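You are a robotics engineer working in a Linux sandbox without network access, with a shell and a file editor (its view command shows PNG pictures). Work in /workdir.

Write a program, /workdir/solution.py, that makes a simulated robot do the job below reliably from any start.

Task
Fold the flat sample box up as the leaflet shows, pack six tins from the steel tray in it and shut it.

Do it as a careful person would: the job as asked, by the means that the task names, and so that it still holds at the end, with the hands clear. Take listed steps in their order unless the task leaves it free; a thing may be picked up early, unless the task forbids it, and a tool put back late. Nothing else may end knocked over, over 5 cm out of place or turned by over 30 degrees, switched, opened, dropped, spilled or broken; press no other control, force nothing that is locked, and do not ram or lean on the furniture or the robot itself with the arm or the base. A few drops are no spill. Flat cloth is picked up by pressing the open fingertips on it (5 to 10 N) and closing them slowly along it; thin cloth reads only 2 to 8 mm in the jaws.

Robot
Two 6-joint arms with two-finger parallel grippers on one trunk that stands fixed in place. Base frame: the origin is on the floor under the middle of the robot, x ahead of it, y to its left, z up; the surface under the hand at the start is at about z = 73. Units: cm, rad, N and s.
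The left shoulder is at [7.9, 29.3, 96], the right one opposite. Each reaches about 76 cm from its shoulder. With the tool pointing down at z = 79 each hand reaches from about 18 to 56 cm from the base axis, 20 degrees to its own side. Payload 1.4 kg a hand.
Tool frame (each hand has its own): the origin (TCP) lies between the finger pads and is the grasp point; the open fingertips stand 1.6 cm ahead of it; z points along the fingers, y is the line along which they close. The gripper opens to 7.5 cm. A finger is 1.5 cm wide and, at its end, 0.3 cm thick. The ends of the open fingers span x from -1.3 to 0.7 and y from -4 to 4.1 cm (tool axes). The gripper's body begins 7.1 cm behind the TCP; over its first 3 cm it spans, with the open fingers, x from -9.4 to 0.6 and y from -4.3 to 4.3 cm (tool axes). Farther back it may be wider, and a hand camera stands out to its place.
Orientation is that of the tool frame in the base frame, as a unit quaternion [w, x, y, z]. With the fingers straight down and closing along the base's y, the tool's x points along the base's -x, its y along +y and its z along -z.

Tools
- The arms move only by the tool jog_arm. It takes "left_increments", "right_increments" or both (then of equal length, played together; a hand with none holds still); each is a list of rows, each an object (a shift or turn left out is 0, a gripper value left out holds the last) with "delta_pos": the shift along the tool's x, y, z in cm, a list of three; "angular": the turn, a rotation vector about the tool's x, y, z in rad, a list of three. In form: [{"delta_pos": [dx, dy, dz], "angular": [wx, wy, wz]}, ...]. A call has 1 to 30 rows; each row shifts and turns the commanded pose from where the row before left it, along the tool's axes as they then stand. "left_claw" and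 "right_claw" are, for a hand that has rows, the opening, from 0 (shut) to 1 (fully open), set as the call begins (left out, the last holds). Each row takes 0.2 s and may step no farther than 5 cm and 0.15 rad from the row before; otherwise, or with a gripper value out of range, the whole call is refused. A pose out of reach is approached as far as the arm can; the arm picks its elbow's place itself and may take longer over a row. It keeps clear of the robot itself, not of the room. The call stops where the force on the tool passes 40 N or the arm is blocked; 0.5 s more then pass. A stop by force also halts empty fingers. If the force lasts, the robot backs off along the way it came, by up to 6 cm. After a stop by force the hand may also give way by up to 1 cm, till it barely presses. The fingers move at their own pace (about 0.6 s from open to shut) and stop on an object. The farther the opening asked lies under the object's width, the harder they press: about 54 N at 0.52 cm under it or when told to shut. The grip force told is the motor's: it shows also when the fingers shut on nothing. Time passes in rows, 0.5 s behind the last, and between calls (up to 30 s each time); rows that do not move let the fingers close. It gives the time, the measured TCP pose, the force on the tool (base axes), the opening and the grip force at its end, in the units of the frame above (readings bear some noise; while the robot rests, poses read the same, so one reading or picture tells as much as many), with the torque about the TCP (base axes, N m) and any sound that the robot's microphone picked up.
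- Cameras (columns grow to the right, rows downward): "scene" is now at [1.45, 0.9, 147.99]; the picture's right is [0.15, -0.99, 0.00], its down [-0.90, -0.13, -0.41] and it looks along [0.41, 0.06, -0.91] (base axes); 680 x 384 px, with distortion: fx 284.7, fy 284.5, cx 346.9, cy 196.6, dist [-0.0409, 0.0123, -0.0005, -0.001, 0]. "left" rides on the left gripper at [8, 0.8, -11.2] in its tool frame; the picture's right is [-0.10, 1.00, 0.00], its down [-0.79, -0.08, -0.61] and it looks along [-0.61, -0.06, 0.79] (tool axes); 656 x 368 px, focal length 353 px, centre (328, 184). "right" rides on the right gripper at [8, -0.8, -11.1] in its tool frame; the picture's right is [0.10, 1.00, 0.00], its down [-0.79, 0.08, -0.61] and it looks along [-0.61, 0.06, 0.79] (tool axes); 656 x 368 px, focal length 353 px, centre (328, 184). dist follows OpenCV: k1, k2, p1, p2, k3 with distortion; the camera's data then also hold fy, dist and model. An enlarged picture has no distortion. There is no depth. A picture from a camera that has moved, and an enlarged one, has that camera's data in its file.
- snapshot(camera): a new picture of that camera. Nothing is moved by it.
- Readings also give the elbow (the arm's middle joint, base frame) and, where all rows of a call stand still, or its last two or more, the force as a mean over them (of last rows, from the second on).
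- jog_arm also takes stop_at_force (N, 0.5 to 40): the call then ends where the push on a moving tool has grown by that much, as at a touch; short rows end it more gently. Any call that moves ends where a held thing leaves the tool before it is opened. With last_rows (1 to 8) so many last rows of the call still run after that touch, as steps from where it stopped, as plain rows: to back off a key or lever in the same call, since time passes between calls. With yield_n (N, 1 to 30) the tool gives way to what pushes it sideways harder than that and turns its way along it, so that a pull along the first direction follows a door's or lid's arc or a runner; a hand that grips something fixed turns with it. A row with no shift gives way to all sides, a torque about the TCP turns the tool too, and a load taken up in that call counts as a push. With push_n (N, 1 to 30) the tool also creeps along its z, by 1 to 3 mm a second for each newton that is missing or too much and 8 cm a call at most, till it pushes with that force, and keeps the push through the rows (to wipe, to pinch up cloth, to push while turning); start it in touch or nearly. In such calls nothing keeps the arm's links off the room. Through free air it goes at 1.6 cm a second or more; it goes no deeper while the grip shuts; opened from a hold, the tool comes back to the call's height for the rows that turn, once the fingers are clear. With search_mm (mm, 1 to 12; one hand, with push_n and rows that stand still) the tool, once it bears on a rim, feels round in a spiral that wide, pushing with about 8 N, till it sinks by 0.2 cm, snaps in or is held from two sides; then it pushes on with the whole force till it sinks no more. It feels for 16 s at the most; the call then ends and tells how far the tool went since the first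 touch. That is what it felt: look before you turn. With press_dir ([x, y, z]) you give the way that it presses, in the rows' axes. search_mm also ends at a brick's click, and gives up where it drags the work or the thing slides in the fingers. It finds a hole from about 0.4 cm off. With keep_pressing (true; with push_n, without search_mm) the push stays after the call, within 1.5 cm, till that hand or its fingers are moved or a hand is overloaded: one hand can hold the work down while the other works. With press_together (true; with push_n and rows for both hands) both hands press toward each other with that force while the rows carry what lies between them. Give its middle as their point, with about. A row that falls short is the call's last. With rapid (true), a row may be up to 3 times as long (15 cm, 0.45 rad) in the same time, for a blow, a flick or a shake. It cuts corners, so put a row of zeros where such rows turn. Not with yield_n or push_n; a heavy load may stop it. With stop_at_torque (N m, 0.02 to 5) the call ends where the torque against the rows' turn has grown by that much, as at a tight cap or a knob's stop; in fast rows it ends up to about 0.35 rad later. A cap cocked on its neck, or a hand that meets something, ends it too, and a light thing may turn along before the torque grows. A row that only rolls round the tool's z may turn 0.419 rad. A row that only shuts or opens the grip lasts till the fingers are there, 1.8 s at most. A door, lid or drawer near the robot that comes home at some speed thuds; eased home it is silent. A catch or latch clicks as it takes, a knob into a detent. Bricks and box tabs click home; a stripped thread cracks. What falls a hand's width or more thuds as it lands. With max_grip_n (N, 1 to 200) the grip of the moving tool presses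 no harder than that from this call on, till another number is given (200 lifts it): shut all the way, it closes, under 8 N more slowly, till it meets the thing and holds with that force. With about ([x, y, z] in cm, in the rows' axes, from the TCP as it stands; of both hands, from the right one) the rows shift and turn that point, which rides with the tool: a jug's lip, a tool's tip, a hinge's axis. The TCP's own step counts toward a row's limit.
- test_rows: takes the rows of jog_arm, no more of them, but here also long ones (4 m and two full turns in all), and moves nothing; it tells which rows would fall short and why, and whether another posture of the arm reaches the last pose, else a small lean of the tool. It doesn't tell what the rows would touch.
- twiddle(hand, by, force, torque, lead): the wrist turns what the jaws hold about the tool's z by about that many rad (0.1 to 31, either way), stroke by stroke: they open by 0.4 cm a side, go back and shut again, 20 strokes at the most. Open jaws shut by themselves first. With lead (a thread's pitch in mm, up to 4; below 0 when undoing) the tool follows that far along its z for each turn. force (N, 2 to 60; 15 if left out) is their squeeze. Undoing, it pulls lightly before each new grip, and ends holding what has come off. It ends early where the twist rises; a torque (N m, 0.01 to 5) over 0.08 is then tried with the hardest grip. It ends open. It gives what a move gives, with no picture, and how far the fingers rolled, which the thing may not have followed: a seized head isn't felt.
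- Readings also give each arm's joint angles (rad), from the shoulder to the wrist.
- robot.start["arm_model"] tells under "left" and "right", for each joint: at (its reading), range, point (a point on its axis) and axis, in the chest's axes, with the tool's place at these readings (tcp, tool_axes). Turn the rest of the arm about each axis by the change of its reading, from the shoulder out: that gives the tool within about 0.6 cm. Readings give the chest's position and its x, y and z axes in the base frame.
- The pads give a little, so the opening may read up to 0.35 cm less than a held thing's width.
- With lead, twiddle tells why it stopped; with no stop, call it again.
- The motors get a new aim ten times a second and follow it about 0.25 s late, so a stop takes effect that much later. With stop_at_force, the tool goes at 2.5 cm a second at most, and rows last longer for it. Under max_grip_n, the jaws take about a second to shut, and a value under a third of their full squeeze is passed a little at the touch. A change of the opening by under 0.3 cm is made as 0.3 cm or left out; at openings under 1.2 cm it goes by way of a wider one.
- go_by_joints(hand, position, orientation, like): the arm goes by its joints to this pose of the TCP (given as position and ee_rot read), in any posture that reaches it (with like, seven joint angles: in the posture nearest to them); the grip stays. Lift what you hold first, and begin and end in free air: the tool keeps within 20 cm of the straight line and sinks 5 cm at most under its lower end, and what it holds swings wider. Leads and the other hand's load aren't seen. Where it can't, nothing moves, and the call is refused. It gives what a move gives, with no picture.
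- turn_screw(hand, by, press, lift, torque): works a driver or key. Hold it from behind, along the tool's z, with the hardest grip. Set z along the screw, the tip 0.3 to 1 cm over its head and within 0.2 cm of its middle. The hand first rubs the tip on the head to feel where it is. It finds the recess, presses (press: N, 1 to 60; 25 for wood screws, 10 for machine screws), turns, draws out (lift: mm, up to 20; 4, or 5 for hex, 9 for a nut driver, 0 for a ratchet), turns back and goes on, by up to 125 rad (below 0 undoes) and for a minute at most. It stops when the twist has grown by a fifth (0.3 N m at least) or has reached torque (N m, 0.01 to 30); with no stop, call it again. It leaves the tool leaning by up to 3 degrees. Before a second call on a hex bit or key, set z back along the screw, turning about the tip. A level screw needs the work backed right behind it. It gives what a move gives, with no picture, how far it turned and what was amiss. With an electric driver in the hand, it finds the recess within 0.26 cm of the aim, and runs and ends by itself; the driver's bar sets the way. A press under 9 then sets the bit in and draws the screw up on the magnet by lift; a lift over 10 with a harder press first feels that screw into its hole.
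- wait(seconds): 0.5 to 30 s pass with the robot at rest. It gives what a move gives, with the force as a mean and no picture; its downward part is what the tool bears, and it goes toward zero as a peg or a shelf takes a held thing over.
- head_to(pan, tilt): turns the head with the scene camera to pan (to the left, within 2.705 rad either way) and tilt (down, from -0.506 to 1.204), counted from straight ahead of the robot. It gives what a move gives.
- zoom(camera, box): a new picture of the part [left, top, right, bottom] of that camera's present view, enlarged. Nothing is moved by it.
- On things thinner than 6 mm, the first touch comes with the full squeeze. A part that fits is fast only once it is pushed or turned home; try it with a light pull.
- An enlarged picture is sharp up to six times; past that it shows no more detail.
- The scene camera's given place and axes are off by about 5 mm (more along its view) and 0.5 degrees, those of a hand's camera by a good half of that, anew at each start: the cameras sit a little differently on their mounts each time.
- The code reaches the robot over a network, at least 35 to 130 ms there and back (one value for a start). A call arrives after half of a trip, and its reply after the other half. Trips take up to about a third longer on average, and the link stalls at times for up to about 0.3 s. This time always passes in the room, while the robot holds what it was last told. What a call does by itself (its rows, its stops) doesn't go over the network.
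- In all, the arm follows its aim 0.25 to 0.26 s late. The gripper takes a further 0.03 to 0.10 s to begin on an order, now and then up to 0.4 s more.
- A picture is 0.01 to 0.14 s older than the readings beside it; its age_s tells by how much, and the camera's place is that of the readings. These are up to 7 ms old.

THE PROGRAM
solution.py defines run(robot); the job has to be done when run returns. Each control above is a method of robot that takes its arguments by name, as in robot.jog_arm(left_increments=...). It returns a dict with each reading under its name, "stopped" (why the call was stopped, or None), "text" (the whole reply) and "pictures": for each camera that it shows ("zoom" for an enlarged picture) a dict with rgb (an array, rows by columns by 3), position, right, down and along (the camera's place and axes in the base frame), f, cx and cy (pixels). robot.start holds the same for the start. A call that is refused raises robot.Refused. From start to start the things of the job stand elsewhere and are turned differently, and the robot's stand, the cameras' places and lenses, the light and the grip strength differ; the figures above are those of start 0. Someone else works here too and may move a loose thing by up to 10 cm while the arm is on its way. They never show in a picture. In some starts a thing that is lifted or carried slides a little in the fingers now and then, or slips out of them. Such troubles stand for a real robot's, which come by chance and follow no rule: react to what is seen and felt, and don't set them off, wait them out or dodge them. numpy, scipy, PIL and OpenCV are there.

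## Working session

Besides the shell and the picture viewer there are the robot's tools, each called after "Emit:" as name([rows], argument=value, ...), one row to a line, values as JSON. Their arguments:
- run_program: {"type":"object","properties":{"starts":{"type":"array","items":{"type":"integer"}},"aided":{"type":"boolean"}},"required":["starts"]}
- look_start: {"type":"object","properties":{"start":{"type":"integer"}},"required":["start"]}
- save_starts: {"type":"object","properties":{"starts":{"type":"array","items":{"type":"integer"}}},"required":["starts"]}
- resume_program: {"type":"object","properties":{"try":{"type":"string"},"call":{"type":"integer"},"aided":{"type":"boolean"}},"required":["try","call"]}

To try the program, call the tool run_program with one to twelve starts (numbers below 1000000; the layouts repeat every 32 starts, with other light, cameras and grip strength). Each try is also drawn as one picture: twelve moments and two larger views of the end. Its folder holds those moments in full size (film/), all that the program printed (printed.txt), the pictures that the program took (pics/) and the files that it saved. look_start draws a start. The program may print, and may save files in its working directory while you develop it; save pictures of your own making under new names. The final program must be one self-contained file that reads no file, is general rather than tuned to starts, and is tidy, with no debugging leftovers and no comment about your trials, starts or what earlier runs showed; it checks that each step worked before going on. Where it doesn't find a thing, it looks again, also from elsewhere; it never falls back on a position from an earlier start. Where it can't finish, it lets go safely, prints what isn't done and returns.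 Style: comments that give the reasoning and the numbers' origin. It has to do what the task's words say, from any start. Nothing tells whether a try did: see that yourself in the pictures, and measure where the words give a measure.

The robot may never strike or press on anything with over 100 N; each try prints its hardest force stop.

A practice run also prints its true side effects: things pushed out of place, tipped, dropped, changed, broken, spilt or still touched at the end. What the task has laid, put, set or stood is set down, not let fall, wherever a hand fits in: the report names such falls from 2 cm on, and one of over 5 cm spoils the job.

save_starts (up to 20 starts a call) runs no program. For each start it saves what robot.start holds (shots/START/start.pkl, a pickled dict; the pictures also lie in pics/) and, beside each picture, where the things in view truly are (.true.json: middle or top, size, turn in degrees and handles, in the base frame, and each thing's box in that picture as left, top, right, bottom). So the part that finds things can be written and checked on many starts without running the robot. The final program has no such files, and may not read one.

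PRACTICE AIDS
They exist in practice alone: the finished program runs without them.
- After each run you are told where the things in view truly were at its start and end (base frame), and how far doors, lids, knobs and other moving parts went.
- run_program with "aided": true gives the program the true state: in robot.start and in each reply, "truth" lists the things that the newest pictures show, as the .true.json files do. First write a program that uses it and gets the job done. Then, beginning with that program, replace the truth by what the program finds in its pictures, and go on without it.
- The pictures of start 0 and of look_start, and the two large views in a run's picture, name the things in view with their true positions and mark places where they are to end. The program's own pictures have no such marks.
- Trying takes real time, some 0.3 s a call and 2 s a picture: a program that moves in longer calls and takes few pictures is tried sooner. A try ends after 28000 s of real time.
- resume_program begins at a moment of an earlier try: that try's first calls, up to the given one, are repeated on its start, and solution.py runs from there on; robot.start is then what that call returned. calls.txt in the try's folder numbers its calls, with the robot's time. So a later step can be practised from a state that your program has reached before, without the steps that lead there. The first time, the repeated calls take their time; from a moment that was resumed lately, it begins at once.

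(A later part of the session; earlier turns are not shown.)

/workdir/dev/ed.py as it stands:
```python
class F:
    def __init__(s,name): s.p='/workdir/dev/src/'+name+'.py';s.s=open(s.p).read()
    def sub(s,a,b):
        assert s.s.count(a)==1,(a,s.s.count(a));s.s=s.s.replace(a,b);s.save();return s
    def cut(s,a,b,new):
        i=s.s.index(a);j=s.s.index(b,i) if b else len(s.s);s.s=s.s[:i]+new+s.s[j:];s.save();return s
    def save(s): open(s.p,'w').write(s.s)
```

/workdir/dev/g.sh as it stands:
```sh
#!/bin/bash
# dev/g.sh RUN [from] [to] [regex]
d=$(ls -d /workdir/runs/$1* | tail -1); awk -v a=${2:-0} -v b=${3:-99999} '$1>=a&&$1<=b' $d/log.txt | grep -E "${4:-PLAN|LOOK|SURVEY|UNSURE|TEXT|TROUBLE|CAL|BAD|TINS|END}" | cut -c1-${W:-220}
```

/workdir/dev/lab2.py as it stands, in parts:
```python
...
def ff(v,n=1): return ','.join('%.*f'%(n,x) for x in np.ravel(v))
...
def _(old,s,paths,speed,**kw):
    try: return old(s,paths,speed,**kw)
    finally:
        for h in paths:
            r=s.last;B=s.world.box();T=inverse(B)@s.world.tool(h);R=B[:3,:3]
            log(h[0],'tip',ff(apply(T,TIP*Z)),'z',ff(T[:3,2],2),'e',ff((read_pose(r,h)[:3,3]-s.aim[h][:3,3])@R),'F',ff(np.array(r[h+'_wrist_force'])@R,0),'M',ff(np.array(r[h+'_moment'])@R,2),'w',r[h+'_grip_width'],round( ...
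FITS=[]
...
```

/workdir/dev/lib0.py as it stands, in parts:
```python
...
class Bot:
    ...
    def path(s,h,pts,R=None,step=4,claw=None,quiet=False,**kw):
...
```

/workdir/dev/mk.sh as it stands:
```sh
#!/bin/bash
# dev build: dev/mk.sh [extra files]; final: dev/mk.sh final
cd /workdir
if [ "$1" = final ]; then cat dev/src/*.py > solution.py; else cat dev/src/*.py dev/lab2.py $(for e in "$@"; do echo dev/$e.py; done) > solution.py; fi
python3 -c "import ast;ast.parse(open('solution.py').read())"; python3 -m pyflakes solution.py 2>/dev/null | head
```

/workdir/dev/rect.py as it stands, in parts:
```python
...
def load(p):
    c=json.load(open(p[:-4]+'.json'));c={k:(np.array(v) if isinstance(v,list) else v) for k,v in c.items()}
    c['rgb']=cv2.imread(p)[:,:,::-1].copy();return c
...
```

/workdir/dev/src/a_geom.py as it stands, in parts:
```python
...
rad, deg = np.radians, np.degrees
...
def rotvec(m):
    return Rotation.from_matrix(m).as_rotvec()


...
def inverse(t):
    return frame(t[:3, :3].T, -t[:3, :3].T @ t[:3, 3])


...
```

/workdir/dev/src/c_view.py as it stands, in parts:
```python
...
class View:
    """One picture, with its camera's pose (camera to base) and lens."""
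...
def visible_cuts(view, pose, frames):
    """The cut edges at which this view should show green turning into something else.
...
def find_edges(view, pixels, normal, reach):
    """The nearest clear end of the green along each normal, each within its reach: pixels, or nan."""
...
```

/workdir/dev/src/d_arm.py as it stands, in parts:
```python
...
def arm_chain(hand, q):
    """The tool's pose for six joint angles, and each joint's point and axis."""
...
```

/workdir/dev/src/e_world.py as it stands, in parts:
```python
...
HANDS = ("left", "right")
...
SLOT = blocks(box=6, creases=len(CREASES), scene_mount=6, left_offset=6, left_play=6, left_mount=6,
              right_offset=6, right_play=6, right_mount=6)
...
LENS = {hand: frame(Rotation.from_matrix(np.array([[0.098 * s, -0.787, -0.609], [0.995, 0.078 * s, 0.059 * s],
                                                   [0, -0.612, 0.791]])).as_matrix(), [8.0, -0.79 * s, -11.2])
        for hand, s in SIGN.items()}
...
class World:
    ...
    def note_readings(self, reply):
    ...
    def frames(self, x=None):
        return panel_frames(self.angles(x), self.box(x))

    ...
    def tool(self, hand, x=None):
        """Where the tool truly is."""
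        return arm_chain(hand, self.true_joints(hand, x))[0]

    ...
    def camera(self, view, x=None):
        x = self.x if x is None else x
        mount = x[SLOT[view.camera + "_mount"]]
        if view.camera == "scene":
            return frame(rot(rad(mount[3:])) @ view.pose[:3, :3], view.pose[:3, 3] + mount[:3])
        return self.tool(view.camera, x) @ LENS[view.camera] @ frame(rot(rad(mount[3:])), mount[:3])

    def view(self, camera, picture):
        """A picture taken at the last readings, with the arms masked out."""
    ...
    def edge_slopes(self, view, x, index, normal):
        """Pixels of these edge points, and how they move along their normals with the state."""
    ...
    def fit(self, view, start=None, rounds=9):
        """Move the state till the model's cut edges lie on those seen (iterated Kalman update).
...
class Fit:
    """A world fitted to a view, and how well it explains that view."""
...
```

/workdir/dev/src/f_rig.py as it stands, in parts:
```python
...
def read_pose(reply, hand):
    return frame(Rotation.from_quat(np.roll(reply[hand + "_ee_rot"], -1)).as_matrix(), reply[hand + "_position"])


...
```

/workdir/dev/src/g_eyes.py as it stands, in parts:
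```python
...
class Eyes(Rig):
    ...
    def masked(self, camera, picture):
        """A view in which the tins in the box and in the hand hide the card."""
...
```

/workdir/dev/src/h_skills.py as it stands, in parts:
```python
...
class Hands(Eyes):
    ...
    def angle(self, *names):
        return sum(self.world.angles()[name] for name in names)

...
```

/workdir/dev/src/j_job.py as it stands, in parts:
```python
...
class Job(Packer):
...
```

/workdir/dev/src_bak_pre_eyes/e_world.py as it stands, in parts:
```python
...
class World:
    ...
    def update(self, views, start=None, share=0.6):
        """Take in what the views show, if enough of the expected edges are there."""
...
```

```bash
cd /workdir; python3 - <<'E'
import sys;sys.path.insert(0,'dev')
from ed import F
f=F('h_skills')
f.sub('''                way = plan(box, goal)
                if way and suits(goal):
''','''                way = suits(goal) and plan(box, goal)
                if way:
''')
f=F('j_job')
f.sub('''        # A side is folded in four goes, from these angles; the box is first put where all can be reached.
        rests = [rest for rest in (0, 17, 36, 64) if rest > self.angle(name) - 8]
''','''        # A side stands after three goes, from these angles; the box is first put where all can be reached.
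''')
f.sub('for rest in rests), settle','for rest in (0, 17, 36)), settle')
E
dev/mk.sh; sleep 200; cat /tmp/m1.txt /tmp/m2.txt | sed 's/ y (-28.*//'
```

```text
far 0
   yaw -8 yaw 0  yaw 8  yaw 16 yaw 26 
38 RRRRR  RRRRR  RRRRR  RRRRR  RRRRR
40 RRRRR  RRRRR  RRRRR  RRRRR  RRRRR
42 RRRRR  RRRRR  RRRRR  RRRRR  RRRRR
44 RRRRR  RRRRR  RRRRR  RRRR.  RRRR.
46 RRRRR  .rrrr  R....  RR...  RRR..
far 64
   yaw -8 yaw 0  yaw 8  yaw 16 yaw 26 
38 RRRRR  RRRRR  RRRRR  RRRRR  RRRRR
40 RRRRR  RRRRR  RRRRR  RRRRR  RRRRR
42 RRRRR  RRRRR  RRRRR  RRRRR  RRRRR
44 RRRRR  RRRRR  RRRRR  RRRRR  RRRRR
46 RRRRR  RRRRR  RRRRR  RRRRR  RRRRR
rim 0
   yaw -8 yaw 0  yaw 8  yaw 16 yaw 26 
38 rrrrr  rrrrr  rrrrr  rrrrr  .....
40 rrrrr  rrrrr  rrrrr  rrrrr  rrrrr
42 rrrrr  rrrrr  rrrrr  rrrrr  rrrrr
44 rrrrr  rrrrr  rrrrr  rrrrr  rrrrr
46 rrrrr  rrrrr  rrrrr  rrrrr  rrrrr
rim 10.5
   yaw -8 yaw 0  yaw 8  yaw 16 yaw 26 
38 rrrrr  rrrrr  rrrrr  rrrrr  .....
40 rrrrr  rrrrr  rrrrr  rrrrr  rrrrr
42 rrrrr  rrrrr  rrrrr  rrrrr  rrrrr
44 rrrrr  rrrrr  rrrrr  rrrrr  rrrrr
46 rrrrr  rrrrr  rrrrr  rrrrr  rrrrr
rim 13
   yaw -8 yaw 0  yaw 8  yaw 16 yaw 26 
38 rrrrr  rrrrr  rrrrr  rrrrr  .....
40 rrrrr  rrrrr  rrrrr  rrrrr  rrrrr
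42 rrrrr  rrrrr  rrrrr  rrrrr  rrrrr
44 rrrrr  rrrrr  rrrrr  rrrrr  rrrrr
46 rrrrr  rrrrr  rrrrr  rrrrr  rrrrr
scoop
   yaw -8 yaw 0  yaw 8  yaw 16 yaw 26 
38 LLLLL  LLLLL  LLLLL  LLLLl  lllll
40 lLLLL  LLLLL  LLLLL  LLLLL  lllll
42 llLLL  LLLLL  LLLLL  LLLLL  LLLLL
44 lllLL  lLLLL  LLLLL  LLLLL  LLLLL
46 llllL  llLLL  lLLLL  LLLLL  LLLLL
bend
   yaw -8 yaw 0  yaw 8  yaw 16 yaw 26 
38 Rrrrr  RRrrr  RRRrr  RRRRR  RRRRR
40 rrrrr  RRrrr  RRRrr  RRRRr  RRRRR
42 rrrr.  RRrrr  RRrrr  RRRRr  RRRRR
44 Rrrr.  RRrrr  RRrrr  RRRrr  RRRRR
46 Rrr..  RRrr.  RRrrr  RRRrr  RRRRR
roll
   yaw -8 yaw 0  yaw 8  yaw 16 yaw 26 
38 .lLLL  .lLLL  .llLL  .lLLL  ..lLL
40 ..lLL  ..lLL  .llLL  ..LLL  ..LlL
42 ..lLL  ..lLL  ..lLL  ..llL  ..lLL
44 ...lL  ...lL  ...lL  ..llL  ...LL
46 ...lL  ...lL  ...lL  ...ll  ...lL
far back ear
   yaw -8 yaw 0  yaw 8  yaw 16 yaw 26 
38 RRRRR  RRRRR  RRRRR  RRRRR  RRRRR
40 RRRRR  RRRRR  RRRRR  RRRRR  RRRRR
42 RRRRR  RRRRR  RRRRR  RRRRR  .RRRr
44 RRRRR  RRRRR  rRRrr  ..rrr  .....
46 rrRRR  rrrrr  ...rr  .....  .....
near back ear
   yaw -8 yaw 0  yaw 8  yaw 16 yaw 26 
38 rrrrr  RRrrr  RRRRr  RRRRR  RRRRR
40 rrrrr  RRRRR  RRRRR  RRRRR  RRRRR
42 RRRRR  RRRRR  RRRRR  RRRRR  RRRRR
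44 RRRRR  RRRRR  RRRRR  RRRRR  RRRRR
46 RRRRR  RRRRR  RRRRR  RRRRR  RRRRR
far front ear
   yaw -8 yaw 0  yaw 8  yaw 16 yaw 26 
38 RRRRR  RRRRR  RRRRR  .....  .....
40 RRRr.  RRRRr  RRRRR  RRRRR  .....
42 RRr..  RRR..  RRRR.  RRRR.  RRRRR
44 .....  R....  RR...  RRr..  RRRr.
46 .....  .....  r....  r....  RR...
near front ear
   yaw -8 yaw 0  yaw 8  yaw 16 yaw 26 
38 RRr.r  RRRRr  rrrrr  .rrrr  rrrrr
40 RRRRL  RRRRR  RRRRR  rrrrr  rrrrr
42 .RRRL  RRRRR  RRRRR  RRRRR  RRRRR
44 ...R.  RRRRR  RRRRR  RRRRR  RRRRR
46 ....R  RRRRR  RRRRR  RRRRR  RRRRR
```

```bash
cd /workdir; python3 - <<'E'
import sys;sys.path.insert(0,'dev')
from ed import F
F('e_zroom').sub('(40.5, -22.5, 6)','(41, -21, 6)').sub('np.arange(36, 51, 1.5)','np.arange(36.5, 51, 1.5)')
F('h_skills').sub('(3, rad(7)) if settle','(2.5, rad(7)) if settle')
E
echo "STOP='folding the far back'" > dev/stop.py; dev/mk.sh stop; (timeout 1500 python3 dev/fake.py b 3 4 7 20 27 > /tmp/f1.txt 2>&1 &)
```

```text
(no output)
```

Emit:
run_program(starts=[12], aided=true)

```text
start 12: the program ran to its end; ended at 238 s after 142 calls; force stops 0; side effects: none; picture: runs/055_start12/film.png
truly, at the start (base frame, cm): flat sample box middle [47.9, -20.1, 73.1], turned -178.0 degrees; tin middle [58.6, 20.4, 74.5], turned -35.0 degrees; flat sample box inside top [47.9, -20.3, 73.3], turned -178.0 degrees; tin middle [45.5, 9.6, 74.5], turned -104.0 degrees; tin middle [60.3, 13.0, 74.5], turned -12.0 degrees; tin middle [43.8, 17.0, 74.5], turned -127.0 degrees; tin middle [51.2, 18.7, 74.5], turned -81.0 degrees; tin middle [52.9, 11.3, 74.5], turned -58.0 degrees; flat sample box right front ear middle [35.4, -10.4, 73.1], turned to -0.0 degrees (shut 90.0, open 0.0); flat sample box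 right side middle [35.7, -20.6, 73.1], turned to 0.0 degrees (shut 90.0, open 0.0); flat sample box front wall middle [47.5, -10.0, 73.1], turned to -0.0 degrees (shut 90.0, open 0.0); flat sample box wall top middle [47.3, -7.2, 73.1], turned to -0.0 degrees (shut 90.0, open 0.0); flat sample box inner wall middle [47.2, -4.5, 73.1], turned to -0.0 degrees (shut 90.0, open 0.0); flat sample box right back ear middle [36.2, -30.7, 73.1], turned to 0.0 degrees (shut 90.0, open 0.0); flat sample box back wall middle [48.3, -30.2, 73.1], turned to -0.0 degrees (shut 90.0, open 0.0); flat sample box left front ear middle [59.5, -9.4, 73.1], turned to -0.0 degrees (shut 90.0, open 0.0)
truly, at the end (base frame, cm): flat sample box middle [47.9, -20.1, 73.1], turned -178.0 degrees; tin middle [58.6, 20.4, 74.5], turned -35.0 degrees; flat sample box inside top [47.9, -20.3, 73.3], turned -178.0 degrees; tin middle [45.5, 9.6, 74.5], turned -104.0 degrees; tin middle [60.3, 13.0, 74.5], turned -12.0 degrees; tin middle [43.8, 17.0, 74.5], turned -127.0 degrees; tin middle [51.2, 18.7, 74.5], turned -81.0 degrees; tin middle [52.9, 11.3, 74.5], turned -58.0 degrees; flat sample box right lid wing middle [37.6, -40.6, 73.1], turned to 0.0 degrees (shut 90.0, open 0.0); flat sample box right back ear middle [36.2, -30.7, 73.1], turned to 0.0 degrees (shut 90.0, open 0.0); flat sample box lid flap middle [49.0, -49.0, 73.1], turned to 0.0 degrees (shut 90.0, open 0.0); flat sample box lid middle [48.6, -39.8, 73.1], turned to 0.0 degrees (shut 90.0, open 0.0); flat sample box back wall middle [48.3, -30.2, 73.1], turned to -0.0 degrees (shut 90.0, open 0.0); flat sample box right side middle [35.7, -20.6, 73.1], turned to 0.0 degrees (shut 90.0, open 0.0); flat sample box left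 lid wing middle [59.7, -39.7, 73.1], turned to 0.0 degrees (shut 90.0, open 0.0); flat sample box left back ear middle [60.3, -29.7, 73.1], turned to 0.0 degrees (shut 90.0, open 0.0)
truly, parts that move: flat sample box right front ear turns from 90 (shut) to 0 (open) degrees: -0 at the start, -0 to -0 on the way, -0 at the end; flat sample box right side turns from 90 (shut) to 0 (open) degrees: 0 at the start, 0 to 0 on the way, 0 at the end; flat sample box front wall turns from 90 (shut) to 0 (open) degrees: -0 at the start, -0 to -0 on the way, -0 at the end; flat sample box wall top turns from 90 (shut) to 0 (open) degrees: -0 at the start, -0 to -0 on the way, -0 at the end; flat sample box inner wall turns from 90 (shut) to 0 (open) degrees: -0 at the start, -0 to -0 on the way, -0 at the end; flat sample box right back ear turns from 90 (shut) to 0 (open) degrees: 0 at the start, 0 to 0 on the way, 0 at the end; flat sample box back wall turns from 90 (shut) to 0 (open) degrees: -0 at the start, -0 to -0 on the way, -0 at the end; flat sample box left front ear turns from 90 (shut) to 0 (open) degrees: -0 at the start, -0 to -0 on the way, -0 at the end
While raising the near side: the right hand's camera does not see the box as the head's did.
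While raising the near side: the right hand's camera does not see the box as the head's did.
While raising the near side: the right hand's camera does not see the box as the head's did.
While raising the near side: the right hand's camera does not see the box as the head's did.
While raising the near side: the right hand's camera does not see the box as the head's did.
While raising the near side: the right hand's camera does not see the box as the head's did.
While raising the near side: the right hand's camera does not see the box as the head's did.
While raising the near side: the right hand's camera does not see the box as the head's did.
While raising the near side: the right hand's camera does not see the box as the head's did.
While raising the near side: the right hand's camera does not see the box as the head's did.
While raising the near side: the right hand's camera does not see the box as the head's did.
Failed at raising the near side. Not done: raising the near side; raising the far side; folding the far back ear in; folding the near back ear in; folding the far front ear in; folding the near front ear in; doubling the front wall; locking the tabs; folding the far wing in; folding the near wing in; folding the flap in; pressing the far back ear home; pressing the near back ear home; packing the tins; shutting the lid.
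```

```bash
cd /workdir; dev/g.sh 055 0 45; cat /tmp/f1.txt; ls runs/055_start12/pics | head -20
```

```text
4 SURVEY  310/320 w19/1049 s295 box 48.7,-19.5,2.4 47.9,-20.1,2.0 
5 TINS 6 edge 30.5 tray 53,16,13 stand ['71,-53,102,1'] loose 6 packed []
5 PLAN drag right at 0,0,2 z -0.0,-0.0,-1.0 to 41.0,-21.0,2.4
9 CAL r 110/155 w12/443 s71 box 48.5,-19.5,2.3 47.9,-20.1,2.0 
9 TROUBLE the right hand's camera does not see the box as the head's did ['raise_side', 'shift_box', 'drag', 'hold', 'approach', 'calibrate']
11 TEXT ['right hand out of reach, approached as far as the arm can: row 4 (row 4: joint 4 at its end (1 is at the shoulder); short by 0.9 cm and 0.017 rad)']
12 TEXT ['right hand out of reach, approached as far as the arm can: row 4 (row 4: joint 4 at its end (1 is at the shoulder); short by 1.2 cm and 0.052 rad)']
13 TEXT ['right hand out of reach, approached as far as the arm can: row 7 (row 7: joint 4 at its end (1 is at the shoulder); short by 1.9 cm and 0.122 rad)']
17 SURVEY  310/320 w19/1050 s295 box 48.5,-19.4,2.4 47.9,-20.1,2.0 
18 TINS 6 edge 30.2 tray 53,16,13 stand ['70,-53,102,1'] loose 6 packed []
18 PLAN drag right at 0,0,2 z -0.0,-0.0,-1.0 to 41.0,-21.0,2.4
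23 CAL r 136/167 w6/471 s109 box 48.0,-19.4,2.2 47.9,-20.1,2.0 
23 TROUBLE the right hand's camera does not see the box as the head's did ['raise_side', 'shift_box', 'drag', 'hold', 'approach', 'calibrate']
25 TEXT ['right hand out of reach, approached as far as the arm can: row 4 (row 4: joint 4 at its end (1 is at the shoulder); short by 0.6 cm and 0.0 rad)']
26 TEXT ['right hand out of reach, approached as far as the arm can: row 4 (row 4: joint 4 at its end (1 is at the shoulder); short by 1.6 cm and 0.07 rad)']
27 TEXT ['right hand out of reach, approached as far as the arm can: row 11 (row 11: joint 4 at its end (1 is at the shoulder); short by 0.9 cm and 0.052 rad)']
31 SURVEY  311/320 w19/1050 s297 box 48.1,-19.4,2.2 47.9,-20.1,2.0 
32 TINS 6 edge 29.8 tray 53,16,13 stand ['70,-53,102,1'] loose 6 packed []
32 PLAN drag right at 0,0,2 z -0.0,-0.0,-1.0 to 41.0,-21.0,2.2
36 CAL r 163/167 w8/469 s155 box 47.9,-19.4,2.1 47.9,-20.1,2.0 
36 TROUBLE the right hand's camera does not see the box as the head's did ['raise_side', 'shift_box', 'drag', 'hold', 'approach', 'calibrate']
38 TEXT ['right hand out of reach, approached as far as the arm can: row 4 (row 4: joint 4 at its end (1 is at the shoulder); short by 0.6 cm and 0.0 rad)']
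39 TEXT ['right hand out of reach, approached as far as the arm can: row 5 (row 5: joint 4 at its end (1 is at the shoulder); short by 2.3 cm and 0.122 rad)']
43 SURVEY  311/320 w18/1048 s298 box 47.9,-19.4,2.2 47.9,-20.1,2.0 
44 TINS 6 edge 29.8 tray 52,16,13 stand ['70,-53,101,1'] loose 6 packed []
44 PLAN drag right at 0,0,2 z -0.0,-0.0,-1.0 to 41.0,-21.0,2.2
3 e 35 49,-10,2 FAIL packing the tins 356 calls 495s ['dr44.0,-21.0,2.0', 'sr42.5,-21.0,6.0', 'sr42.5,-19.5,-8.0', 'sr42.5,-16.5,-8.0', 'sr42.5,-15.0,-1.0'] ["While packing the tins: the hands can't reach the box for this."]
000_left.json
000_left.png
000_right.json
000_right.png
000_scene.json
000_scene.png
003_scene.json
003_scene.png
004_zoom.json
004_zoom.png
005_zoom.json
005_zoom.png
007_right.json
007_right.png
010_right.json
010_right.png
018_scene.json
018_scene.png
019_zoom.json
019_zoom.png
```

```bash
cd /workdir; cat > dev/rp.py <<'E'
# replay looks: from rp import *; L=looks('055'); s,view=at(L,call)
import sys,os,pickle,glob,time,json
os.makedirs('/tmp/rp',exist_ok=True);os.chdir('/tmp/rp')
exec(''.join(open(f).read() for f in sorted(glob.glob('/workdir/dev/src/*.py')))+open('/workdir/dev/lab2.py').read())
from PIL import Image
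def looks(run):
    d=sorted(glob.glob('/workdir/runs/%s*'%run))[-1];L=pickle.load(open(d+'/looks.pkl','rb'))
    P=[f for f in sorted(glob.glob(d+'/pics/*.png'),key=lambda f:int(os.path.basename(f).split('_')[0])) if not os.path.basename(f).startswith('000')][-len(L):]
    return {l[0]:(f,*l[1:]) for l,f in zip(L,P)}
def at(L,n):
    f,cam,meta,st,tr=L[n];s=Job.__new__(Job);s.__dict__.update(pickle.loads(st));s.truth=tr
    return s,s.masked(cam,dict(meta,rgb=np.array(Image.open(f).convert('RGB'))))
def draw(w,view,name=None):
    im=np.clip(255*(view.rgb/255)**0.7,0,255).astype(np.uint8)[:,:,::-1].copy()
    idx,px,n=visible_cuts(view,w.camera(view),w.frames())
    o=find_edges(view,px,n,np.full(len(px),3.))
    for p,k in zip(px,o): cv2.circle(im,(int(round(p[0])),int(round(p[1]))),1,(0,0,255) if not abs(k)<1.5 else (255,255,0),-1)
    im[view.hidden>0]//=2
    if name: cv2.imwrite(name,im)
    return im
def tile(ims,name='/tmp/v.png',cols=2):
    ims=[cv2.resize(i,(656,368)) if i.shape[:2]!=(368,656) else i for i in ims];ims+=[0*ims[0]]*(-len(ims)%cols)
    cv2.imwrite(name,np.vstack([np.hstack(ims[k:k+cols]) for k in range(0,len(ims),cols)]))
def fs(f): return '%s %d/%d w%d/%d s%d'%(f.good,len(f.found),len(f.expected),f.wrong,f.card,f.score)
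E
sed -n 6,16p runs/055_start12/log.txt | cut -c1-200; cd dev; python3 -c "
from rp import *
L=looks('055');print(list(L)[:12]);ims=[]
for n in (7,9):
    s,v=at(L,n);f=s.world.fit(v);print(fs(f),ff(f.world.x[SLOT['right_offset']]),ff(s.world.joints['right'],2));ims+=[draw(s.world,v),draw(f.world,v)]
tile(ims)"
```

```text
5 STEP raising the near side t=3 real=11
5 PLAN drag right at 0,0,2 z -0.0,-0.0,-1.0 to 41.0,-21.0,2.4
6 r tip -15.6,-6.4,10.2 z 0.01,0.01,-1.00 e -0.0,0.1,0.0 F -0,-0,1 M 0.07,0.03,0.06 w 7.5 0
8 r tip 5.7,-4.6,12.1 z -0.01,-0.30,-0.95 e -0.0,-0.0,0.0 F -7,-2,-1 M 0.04,-0.02,-0.03 w 7.5 0
9 CAL r 110/155 w12/443 s71 box 48.5,-19.5,2.3 47.9,-20.1,2.0 
9 TROUBLE the right hand's camera does not see the box as the head's did ['raise_side', 'shift_box', 'drag', 'hold', 'approach', 'calibrate']
10 r tip 5.6,-4.6,12.3 z -0.01,-0.30,-0.95 e -0.0,-0.0,-0.1 F 9,3,-0 M 0.02,-0.04,0.01 w 7.5 0
11 TEXT ['right hand out of reach, approached as far as the arm can: row 4 (row 4: joint 4 at its end (1 is at the shoulder); short by 0.9 cm and 0.017 rad)']
11 r tip 8.6,-2.8,16.6 z 0.13,-0.26,-0.96 e 0.0,0.0,0.0 F 8,1,-3 M 0.33,-1.06,0.07 w 7.5 0
12 TEXT ['right hand out of reach, approached as far as the arm can: row 4 (row 4: joint 4 at its end (1 is at the shoulder); short by 1.2 cm and 0.052 rad)']
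12 r tip 5.0,-11.2,19.3 z 0.05,-0.25,-0.97 e 0.0,0.0,0.0 F -11,-3,-6 M 0.07,-0.99,0.05 w 7.5 0
[3, 4, 5, 7, 9, 16, 17, 18, 21, 23, 30, 31]
True 109/155 w12/443 s70 0.1,0.7,-0.1,0.7,-1.1,-1.1 0.10,0.30,2.03,0.82,1.57,0.10
False 39/98 w37/509 s-21 0.1,0.7,0.0,0.5,-1.0,-1.0 0.32,0.98,0.89,1.35,1.88,-1.74
```

View /tmp/v.png

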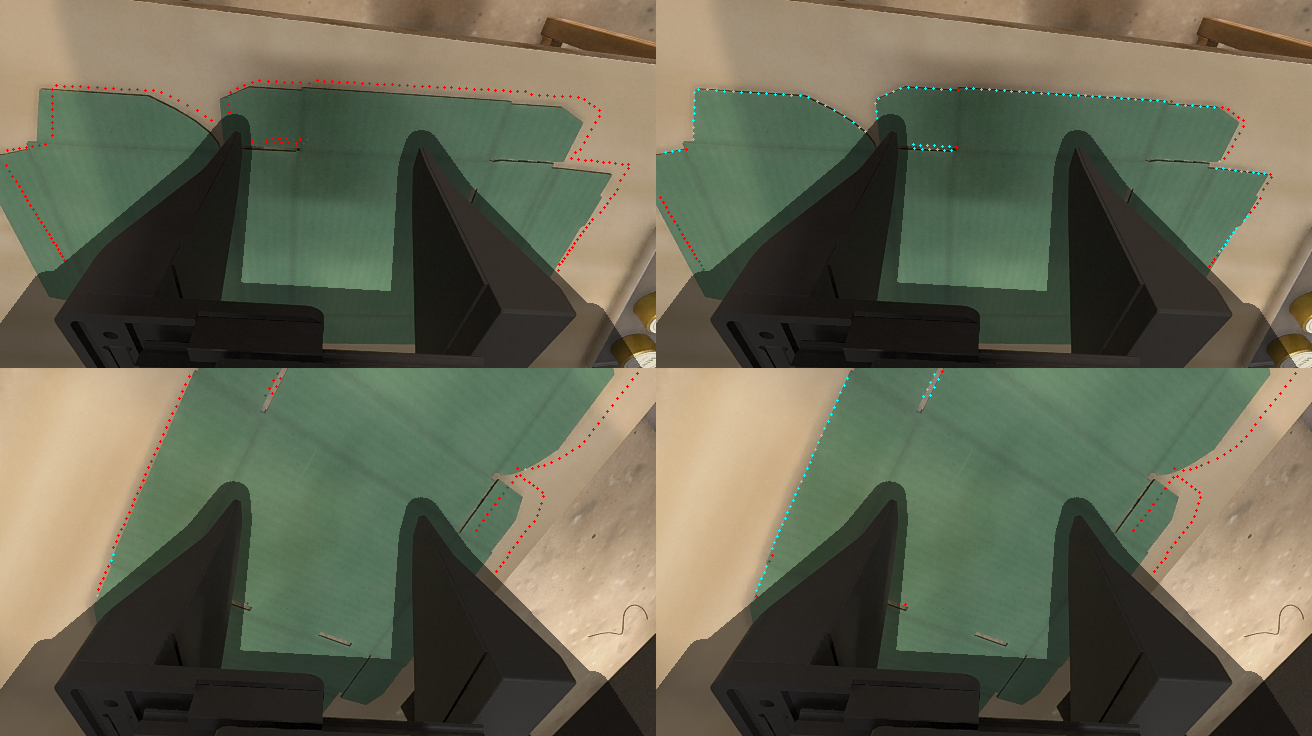

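```bash
cd /workdir/dev; python3 -c "
from rp import *
for n in list(range(0,32,3))+[10]:
    r=pickle.load(open('/workdir/shots/%d/start.pkl'%n,'rb'));o=[]
    for h in HANDS:
        p=r['pictures'][h];v=View(h,p);d=inverse(LENS[h])@inverse(read_pose(r,h))@v.pose
        q=np.delete(r[h+'_joint angles'],2);e=inverse(arm_chain(h,q)[0])@read_pose(r,h)
        o+=[ff(d[:3,3]),ff(deg(rotvec(d[:3,:3]))),'f%.0f'%p['f'],ff([p['cx'],p['cy']],0),'dist' in p,'fk',ff(e[:3,3]),'|']
    print(n,*o)
L=looks('055')
for n in (7,9):
    s,v=at(L,n);d=inverse(s.world.tool('right',0*s.world.x)@LENS['right'])@v.pose;print(ff(d[:3,3]),ff(deg(rotvec(d[:3,:3]))),v.focal,v.dist,L[n][2].get('age_s'))
"
```

```text
0 -0.0,-0.1,-0.1 -0.1,0.0,-0.1 f353 328,184 False fk -0.0,-0.1,-0.0 | 0.1,-0.0,-0.0 -0.1,0.0,0.1 f353 328,184 False fk 0.0,-0.0,0.1 |
3 -0.1,0.0,-0.0 -0.1,-0.1,-0.1 f353 328,184 False fk 0.0,-0.0,-0.0 | 0.0,-0.0,-0.1 0.0,-0.1,0.0 f353 328,184 False fk -0.0,-0.0,0.0 |
6 -0.0,0.1,0.0 0.1,-0.0,-0.1 f353 328,184 False fk 0.0,0.0,0.0 | -0.1,0.0,-0.1 0.1,0.0,0.2 f353 328,184 False fk -0.0,0.0,0.0 |
9 0.1,0.0,-0.1 0.2,0.0,-0.0 f353 328,184 False fk -0.0,0.0,-0.0 | 0.0,0.1,-0.0 0.1,0.1,0.0 f353 328,184 False fk 0.0,0.0,0.0 |
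12 -0.0,0.1,0.0 -0.1,0.0,-0.0 f353 328,184 False fk 0.1,-0.0,0.0 | -0.0,-0.0,-0.1 -0.1,-0.1,0.1 f353 328,184 False fk 0.0,0.0,0.0 |
15 0.1,0.0,-0.0 -0.2,0.1,-0.1 f353 328,184 False fk 0.0,0.0,0.0 | -0.0,0.1,0.0 0.0,0.1,0.1 f353 328,184 False fk 0.0,0.0,0.0 |
18 -0.1,0.1,-0.0 0.1,-0.1,-0.1 f353 328,184 False fk -0.0,-0.0,-0.0 | -0.0,-0.0,-0.1 0.0,-0.0,0.1 f353 328,184 False fk -0.0,0.0,0.0 |
21 0.0,-0.0,-0.0 0.1,0.1,-0.1 f353 328,184 False fk -0.0,0.0,0.0 | 0.0,0.1,0.0 0.0,0.0,0.1 f353 328,184 False fk 0.0,0.0,0.1 |
24 -0.0,-0.0,-0.1 0.0,0.1,-0.2 f353 328,184 False fk -0.0,-0.0,-0.0 | 0.0,-0.0,-0.0 -0.0,0.1,-0.0 f353 328,184 False fk 0.0,-0.0,0.0 |
27 0.1,0.0,-0.0 -0.1,0.1,-0.0 f353 328,184 False fk 0.0,0.0,0.0 | -0.0,0.1,-0.0 -0.0,0.1,-0.0 f353 328,184 False fk -0.0,0.0,0.0 |
30 0.0,-0.0,-0.1 0.0,0.0,-0.1 f353 328,184 False fk 0.0,-0.0,-0.0 | 0.0,0.1,-0.0 0.0,0.1,-0.0 f353 328,184 False fk -0.0,-0.0,0.0 |
10 0.0,0.0,-0.0 0.1,0.1,-0.0 f353 328,184 False fk 0.0,0.0,-0.0 | 0.0,0.1,-0.0 -0.0,0.1,0.1 f353 328,184 False fk -0.0,0.0,0.0 |
-0.1,-0.1,-0.2 0.6,0.1,0.0 [352.8 352.8] [0. 0. 0. 0. 0.] 0.09
0.1,-0.0,-0.0 -0.2,0.5,0.2 [352.8 352.8] [0. 0. 0. 0. 0.] 0.081
```

```bash
cd /workdir/dev; grep CAL ../runs/055_start12/log.txt | cut -c1-80 | tail -8; python3 -c "
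from rp import *
L=looks('055');K=[n for n in L if L[n][1]=='right'];print(K)
s,v=at(L,K[-1]);print(ff(s.world.x[SLOT['right_offset']]),ff(s.world.x[SLOT['right_mount']]),ff(s.world.x[SLOT['scene_mount']]))
s,v=at(L,7);w=s.world
for r in (9,14,20):
    f=w.fit(v,rounds=r);print(r,fs(f),ff(f.world.x[SLOT['right_offset']]))
f=w.fit(v)
for i in range(4):
    f=w.fit(v,f.world.x);print('again',fs(f),ff(f.world.x[SLOT['right_offset']]))
for g in np.random.default_rng(0).multivariate_normal(w.x,w.cov,12):
    f=w.fit(v,g);print(fs(f),ff(f.world.x[SLOT['right_offset']]))
"
```

```text
49 CAL r 158/161 w5/445 s153 box 47.9,-19.4,2.1 47.9,-20.1,2.0 
61 CAL r 158/162 w4/453 s152 box 47.9,-19.4,2.2 47.9,-20.1,2.0 
73 CAL r 155/156 w4/426 s151 box 47.9,-19.4,2.2 47.9,-20.1,2.0 
85 CAL r 164/168 w4/478 s158 box 47.8,-19.4,2.2 47.9,-20.1,2.0 
98 CAL r 158/161 w4/438 s153 box 47.8,-19.4,2.2 47.9,-20.1,2.0 
110 CAL r 158/159 w7/446 s153 box 47.8,-19.4,2.1 47.9,-20.1,2.0 
122 CAL r 159/161 w5/456 s154 box 47.7,-19.4,2.1 47.9,-20.1,2.0 
134 CAL r 160/163 w5/450 s155 box 47.7,-19.4,2.2 47.9,-20.1,2.0 
[7, 9, 21, 23, 34, 36, 47, 49, 59, 61, 71, 73, 83, 85, 96, 98, 108, 110, 120, 122, 132, 134]
-0.2,2.3,-2.5,4.8,-1.7,-1.3 -0.0,0.2,0.2,0.2,0.0,0.0 -0.7,0.5,0.7,-0.0,0.6,-0.1
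9 True 109/155 w12/443 s70 0.1,0.7,-0.1,0.7,-1.1,-1.1
14 True 109/155 w13/443 s69 0.1,0.7,-0.0,0.6,-1.1,-1.1
20 True 108/155 w13/443 s67 0.1,0.7,0.0,0.5,-1.0,-1.1
again True 110/155 w12/443 s71 0.1,0.7,-0.1,0.7,-1.1,-1.1
again True 110/155 w12/443 s71 0.1,0.7,-0.1,0.7,-1.1,-1.1
again True 110/155 w12/443 s71 0.1,0.7,-0.1,0.7,-1.1,-1.1
again True 109/155 w12/443 s70 0.1,0.7,-0.1,0.7,-1.1,-1.1
True 108/155 w12/443 s68 0.1,0.7,-0.1,0.7,-1.1,-1.1
False 18/240 w287/667 s-282 -0.3,-0.4,-1.4,-3.5,1.5,0.2
True 110/155 w12/443 s71 0.1,0.7,-0.1,0.7,-1.1,-1.1
True 109/155 w12/443 s70 0.1,0.7,-0.1,0.7,-1.1,-1.1
True 108/155 w12/443 s68 0.1,0.7,-0.1,0.7,-1.1,-1.1
True 110/155 w13/443 s71 0.1,0.7,-0.1,0.7,-1.1,-1.1
True 109/155 w12/443 s70 0.1,0.7,-0.1,0.7,-1.1,-1.1
True 105/150 w9/438 s67 -0.3,1.3,-0.4,1.1,-1.9,-1.7
True 110/155 w12/443 s71 0.1,0.7,-0.1,0.7,-1.1,-1.1
True 110/155 w12/443 s71 0.1,0.7,-0.1,0.7,-1.1,-1.1
True 109/155 w12/443 s70 0.1,0.7,-0.1,0.7,-1.1,-1.1
True 110/155 w12/443 s71 0.1,0.7,-0.1,0.7,-1.1,-1.1
```

```bash
cd /workdir/dev; python3 -c "
from rp import *
L=looks('055');ims=[]
for n in (132,134):
    s,v=at(L,n);f=s.world.fit(v);print(fs(f),ff(s.world.joints['right'],2));ims+=[draw(f.world,v)]
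x=s.world.x.copy()
s0,_=at(L,7)
for n in (7,9,134):
    s,v=at(L,n);w=s.world;w.x,w.cov=s0.world.x.copy(),s0.world.cov.copy()
    f=w.fit(v,x);print(n,fs(f),ff(f.world.x[SLOT['right_offset']]),ff(f.world.x[SLOT['right_play']]))
    if n<10: ims+=[draw(f.world,v)]
tile(ims)"
```

```text
True 158/163 w5/450 s151 0.12,0.23,2.10,0.74,1.60,0.14
False 43/96 w28/499 s-9 0.33,0.91,1.00,1.26,1.89,-1.71
7 True 110/155 w12/443 s71 0.1,0.7,-0.1,0.7,-1.1,-1.1 0.0,0.0,-0.0,0.0,-0.0,-0.0
9 True 75/102 w10/532 s50 -0.0,-0.5,-0.2,2.0,0.6,-0.6 -0.0,-0.0,-0.0,0.0,0.0,-0.0
134 True 70/99 w10/533 s43 -0.2,-0.7,-0.3,2.1,0.3,-1.2 -0.0,-0.0,-0.0,0.0,0.0,-0.0
```

View /tmp/v.png

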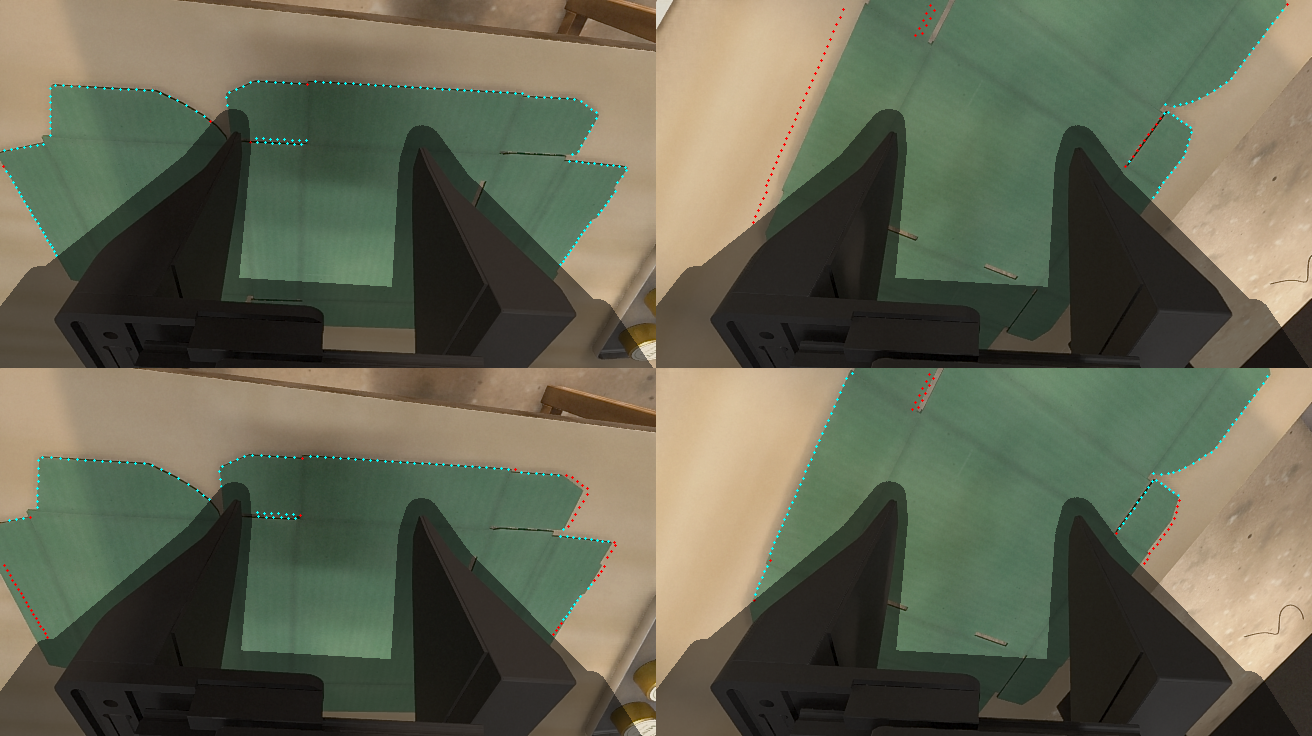

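```bash
cd /workdir/dev; cat > t.py <<'E'
from rp import *
def fit(self, view, start=None, rounds=9, cap=99, scales=(0.6,0.4,0.3,0.25,0.25), pw=2, dec=0.25, floor=0):
        x = (self.x if start is None else start).copy()
        prior = np.linalg.inv(self.cov)
        cov = self.cov
        for turn in range(rounds):
            expected, _, normal = visible_cuts(view, self.camera(view, x), self.frames(x))
            pixels, slope = self.edge_slopes(view, x, expected, normal)
            reach = np.clip(2.5 * np.sqrt(np.sum(slope @ cov * slope, 1)) + 2.5, 3, 45)
            offset = find_edges(view, pixels, normal, reach)
            index, offset, slope, reach = (a[~np.isnan(offset)] for a in (expected, offset, slope, reach))
            step = np.zeros(len(x))
            for scale in scales:
                trust = 1 / (1 + ((slope @ step - offset) / (scale * reach)) ** 2) ** pw / np.minimum(0.6 * reach,cap) ** 2
                weight = prior + slope.T @ (slope * trust[:, None])
                step = np.linalg.solve(weight, prior @ (self.x - x) + slope.T @ (trust * offset))
            x += step
            cov = np.linalg.inv(weight) + self.cov * dec ** (turn + 1) * (turn < rounds - 3)
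        world = copy(self)
        world.x, world.cov = x, (cov + cov.T) / 2
        return Fit(world, view, expected, index[np.abs(slope @ step - offset) < 1.5], (x - self.x) @ prior @ (x - self.x))
L=looks('055');s0,_=at(L,7)
for kw in ({},dict(cap=4),dict(cap=2),dict(cap=2,dec=.4),dict(cap=2,scales=(1,.6,.4,.3,.25)),dict(cap=2,pw=1)):
  for seq in ((7,9),(132,134),(9,7)):
    w=copy(s0.world);w.joints={};o=[]
    for n in seq:
        s,v=at(L,n);w.x=w.x.copy();w.cov=w.cov.copy();w.note_readings({**{h+'_joint angles':np.insert(s.world.joints[h],2,0) for h in HANDS},**{h+'_grip_width':7.5 for h in HANDS}})
        f=fit(w,v,**kw);w=f.world;o+=[fs(f),ff(w.x[SLOT['right_offset']]),'|']
    print(kw,*o)
E
python3 t.py; cat /tmp/f1.txt | cut -c1-250
```

```text
{} True 109/155 w12/443 s70 0.1,0.7,-0.1,0.7,-1.1,-1.1 | False 40/98 w38/509 s-19 0.1,0.7,0.0,0.5,-1.0,-1.0 |
{} True 117/162 w6/449 s80 -0.3,1.5,-0.8,1.8,-1.7,-1.5 | False 38/97 w39/498 s-23 -0.3,1.2,-0.5,1.4,-1.6,-1.5 |
{} True 75/102 w10/532 s50 -0.0,-0.5,-0.2,2.0,0.6,-0.6 | True 101/161 w22/454 s45 -0.2,-0.1,-0.6,2.6,0.1,-0.8 |
{'cap': 4} True 109/151 w8/440 s73 -0.3,1.3,-0.7,1.8,-1.9,-1.7 | True 98/101 w8/517 s85 -0.7,0.4,-0.7,4.3,-1.0,-1.5 |
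{'cap': 4} True 122/162 w6/449 s88 -0.3,1.6,-0.9,2.1,-1.7,-1.5 | True 94/98 w8/513 s80 -0.7,0.4,-0.8,4.5,-0.9,-1.5 |
{'cap': 4} True 74/102 w10/532 s48 -0.0,-0.5,-0.2,2.0,0.6,-0.6 | True 100/161 w22/454 s44 -0.2,-0.1,-0.6,2.6,0.1,-0.8 |
{'cap': 2} True 145/151 w4/440 s134 -0.4,1.9,-1.9,4.2,-1.9,-1.6 | True 100/101 w8/514 s89 -0.9,0.5,-0.6,4.6,-1.2,-1.8 |
{'cap': 2} True 159/162 w5/451 s149 -0.4,2.0,-1.9,4.0,-1.8,-1.5 | True 96/98 w8/512 s84 -0.8,0.4,-0.7,4.7,-1.0,-1.7 |
{'cap': 2} True 77/102 w9/536 s54 -0.3,-0.6,-0.4,2.4,-0.0,-1.1 | True 147/151 w4/443 s131 -0.8,0.0,-0.5,4.6,-1.1,-1.6 |
{'cap': 2, 'dec': 0.4} True 145/151 w5/441 s133 -0.4,1.9,-1.9,4.1,-1.9,-1.6 | True 100/101 w8/514 s89 -0.9,0.5,-0.6,4.6,-1.1,-1.8 |
{'cap': 2, 'dec': 0.4} True 159/162 w5/451 s149 -0.4,2.0,-1.9,4.1,-1.8,-1.5 | True 96/98 w8/512 s84 -0.8,0.4,-0.7,4.7,-1.1,-1.7 |
{'cap': 2, 'dec': 0.4} True 78/102 w10/537 s55 -0.3,-0.6,-0.4,2.4,-0.1,-1.2 | True 147/151 w4/443 s131 -0.8,0.0,-0.5,4.7,-1.1,-1.6 |
{'cap': 2, 'scales': (1, 0.6, 0.4, 0.3, 0.25)} True 145/151 w5/441 s133 -0.4,1.9,-1.9,4.2,-1.9,-1.6 | True 100/101 w8/514 s89 -0.9,0.5,-0.6,4.6,-1.2,-1.8 |
{'cap': 2, 'scales': (1, 0.6, 0.4, 0.3, 0.25)} True 159/163 w5/451 s149 -0.4,2.0,-1.9,4.0,-1.8,-1.5 | True 96/98 w8/512 s84 -0.8,0.4,-0.7,4.7,-1.0,-1.7 |
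{'cap': 2, 'scales': (1, 0.6, 0.4, 0.3, 0.25)} True 81/103 w8/534 s60 -0.3,-0.5,-0.5,2.7,0.0,-1.2 | True 148/151 w4/443 s134 -0.8,-0.0,-0.4,4.7,-1.1,-1.6 |
{'cap': 2, 'pw': 1} True 145/151 w6/442 s133 -0.4,1.9,-2.0,4.3,-1.9,-1.6 | True 100/101 w8/514 s89 -0.9,0.5,-0.6,4.7,-1.2,-1.8 |
{'cap': 2, 'pw': 1} True 159/162 w5/451 s149 -0.4,2.0,-2.0,4.2,-1.8,-1.5 | True 96/97 w8/512 s85 -0.9,0.4,-0.7,4.8,-1.1,-1.8 |
{'cap': 2, 'pw': 1} True 90/102 w7/530 s75 -0.5,0.0,-0.8,3.4,-0.3,-1.4 | True 147/151 w4/442 s134 -0.9,0.1,-0.5,4.7,-1.2,-1.7 |
3 e 35 49,-10,2 FAIL packing the tins 356 calls 495s ['dr44.0,-21.0,2.0', 'sr42.5,-21.0,6.0', 'sr42.5,-19.5,-8.0', 'sr42.5,-16.5,-8.0', 'sr42.5,-15.0,-1.0'] ["While packing the tins: the hands can't reach the box for this."]
```

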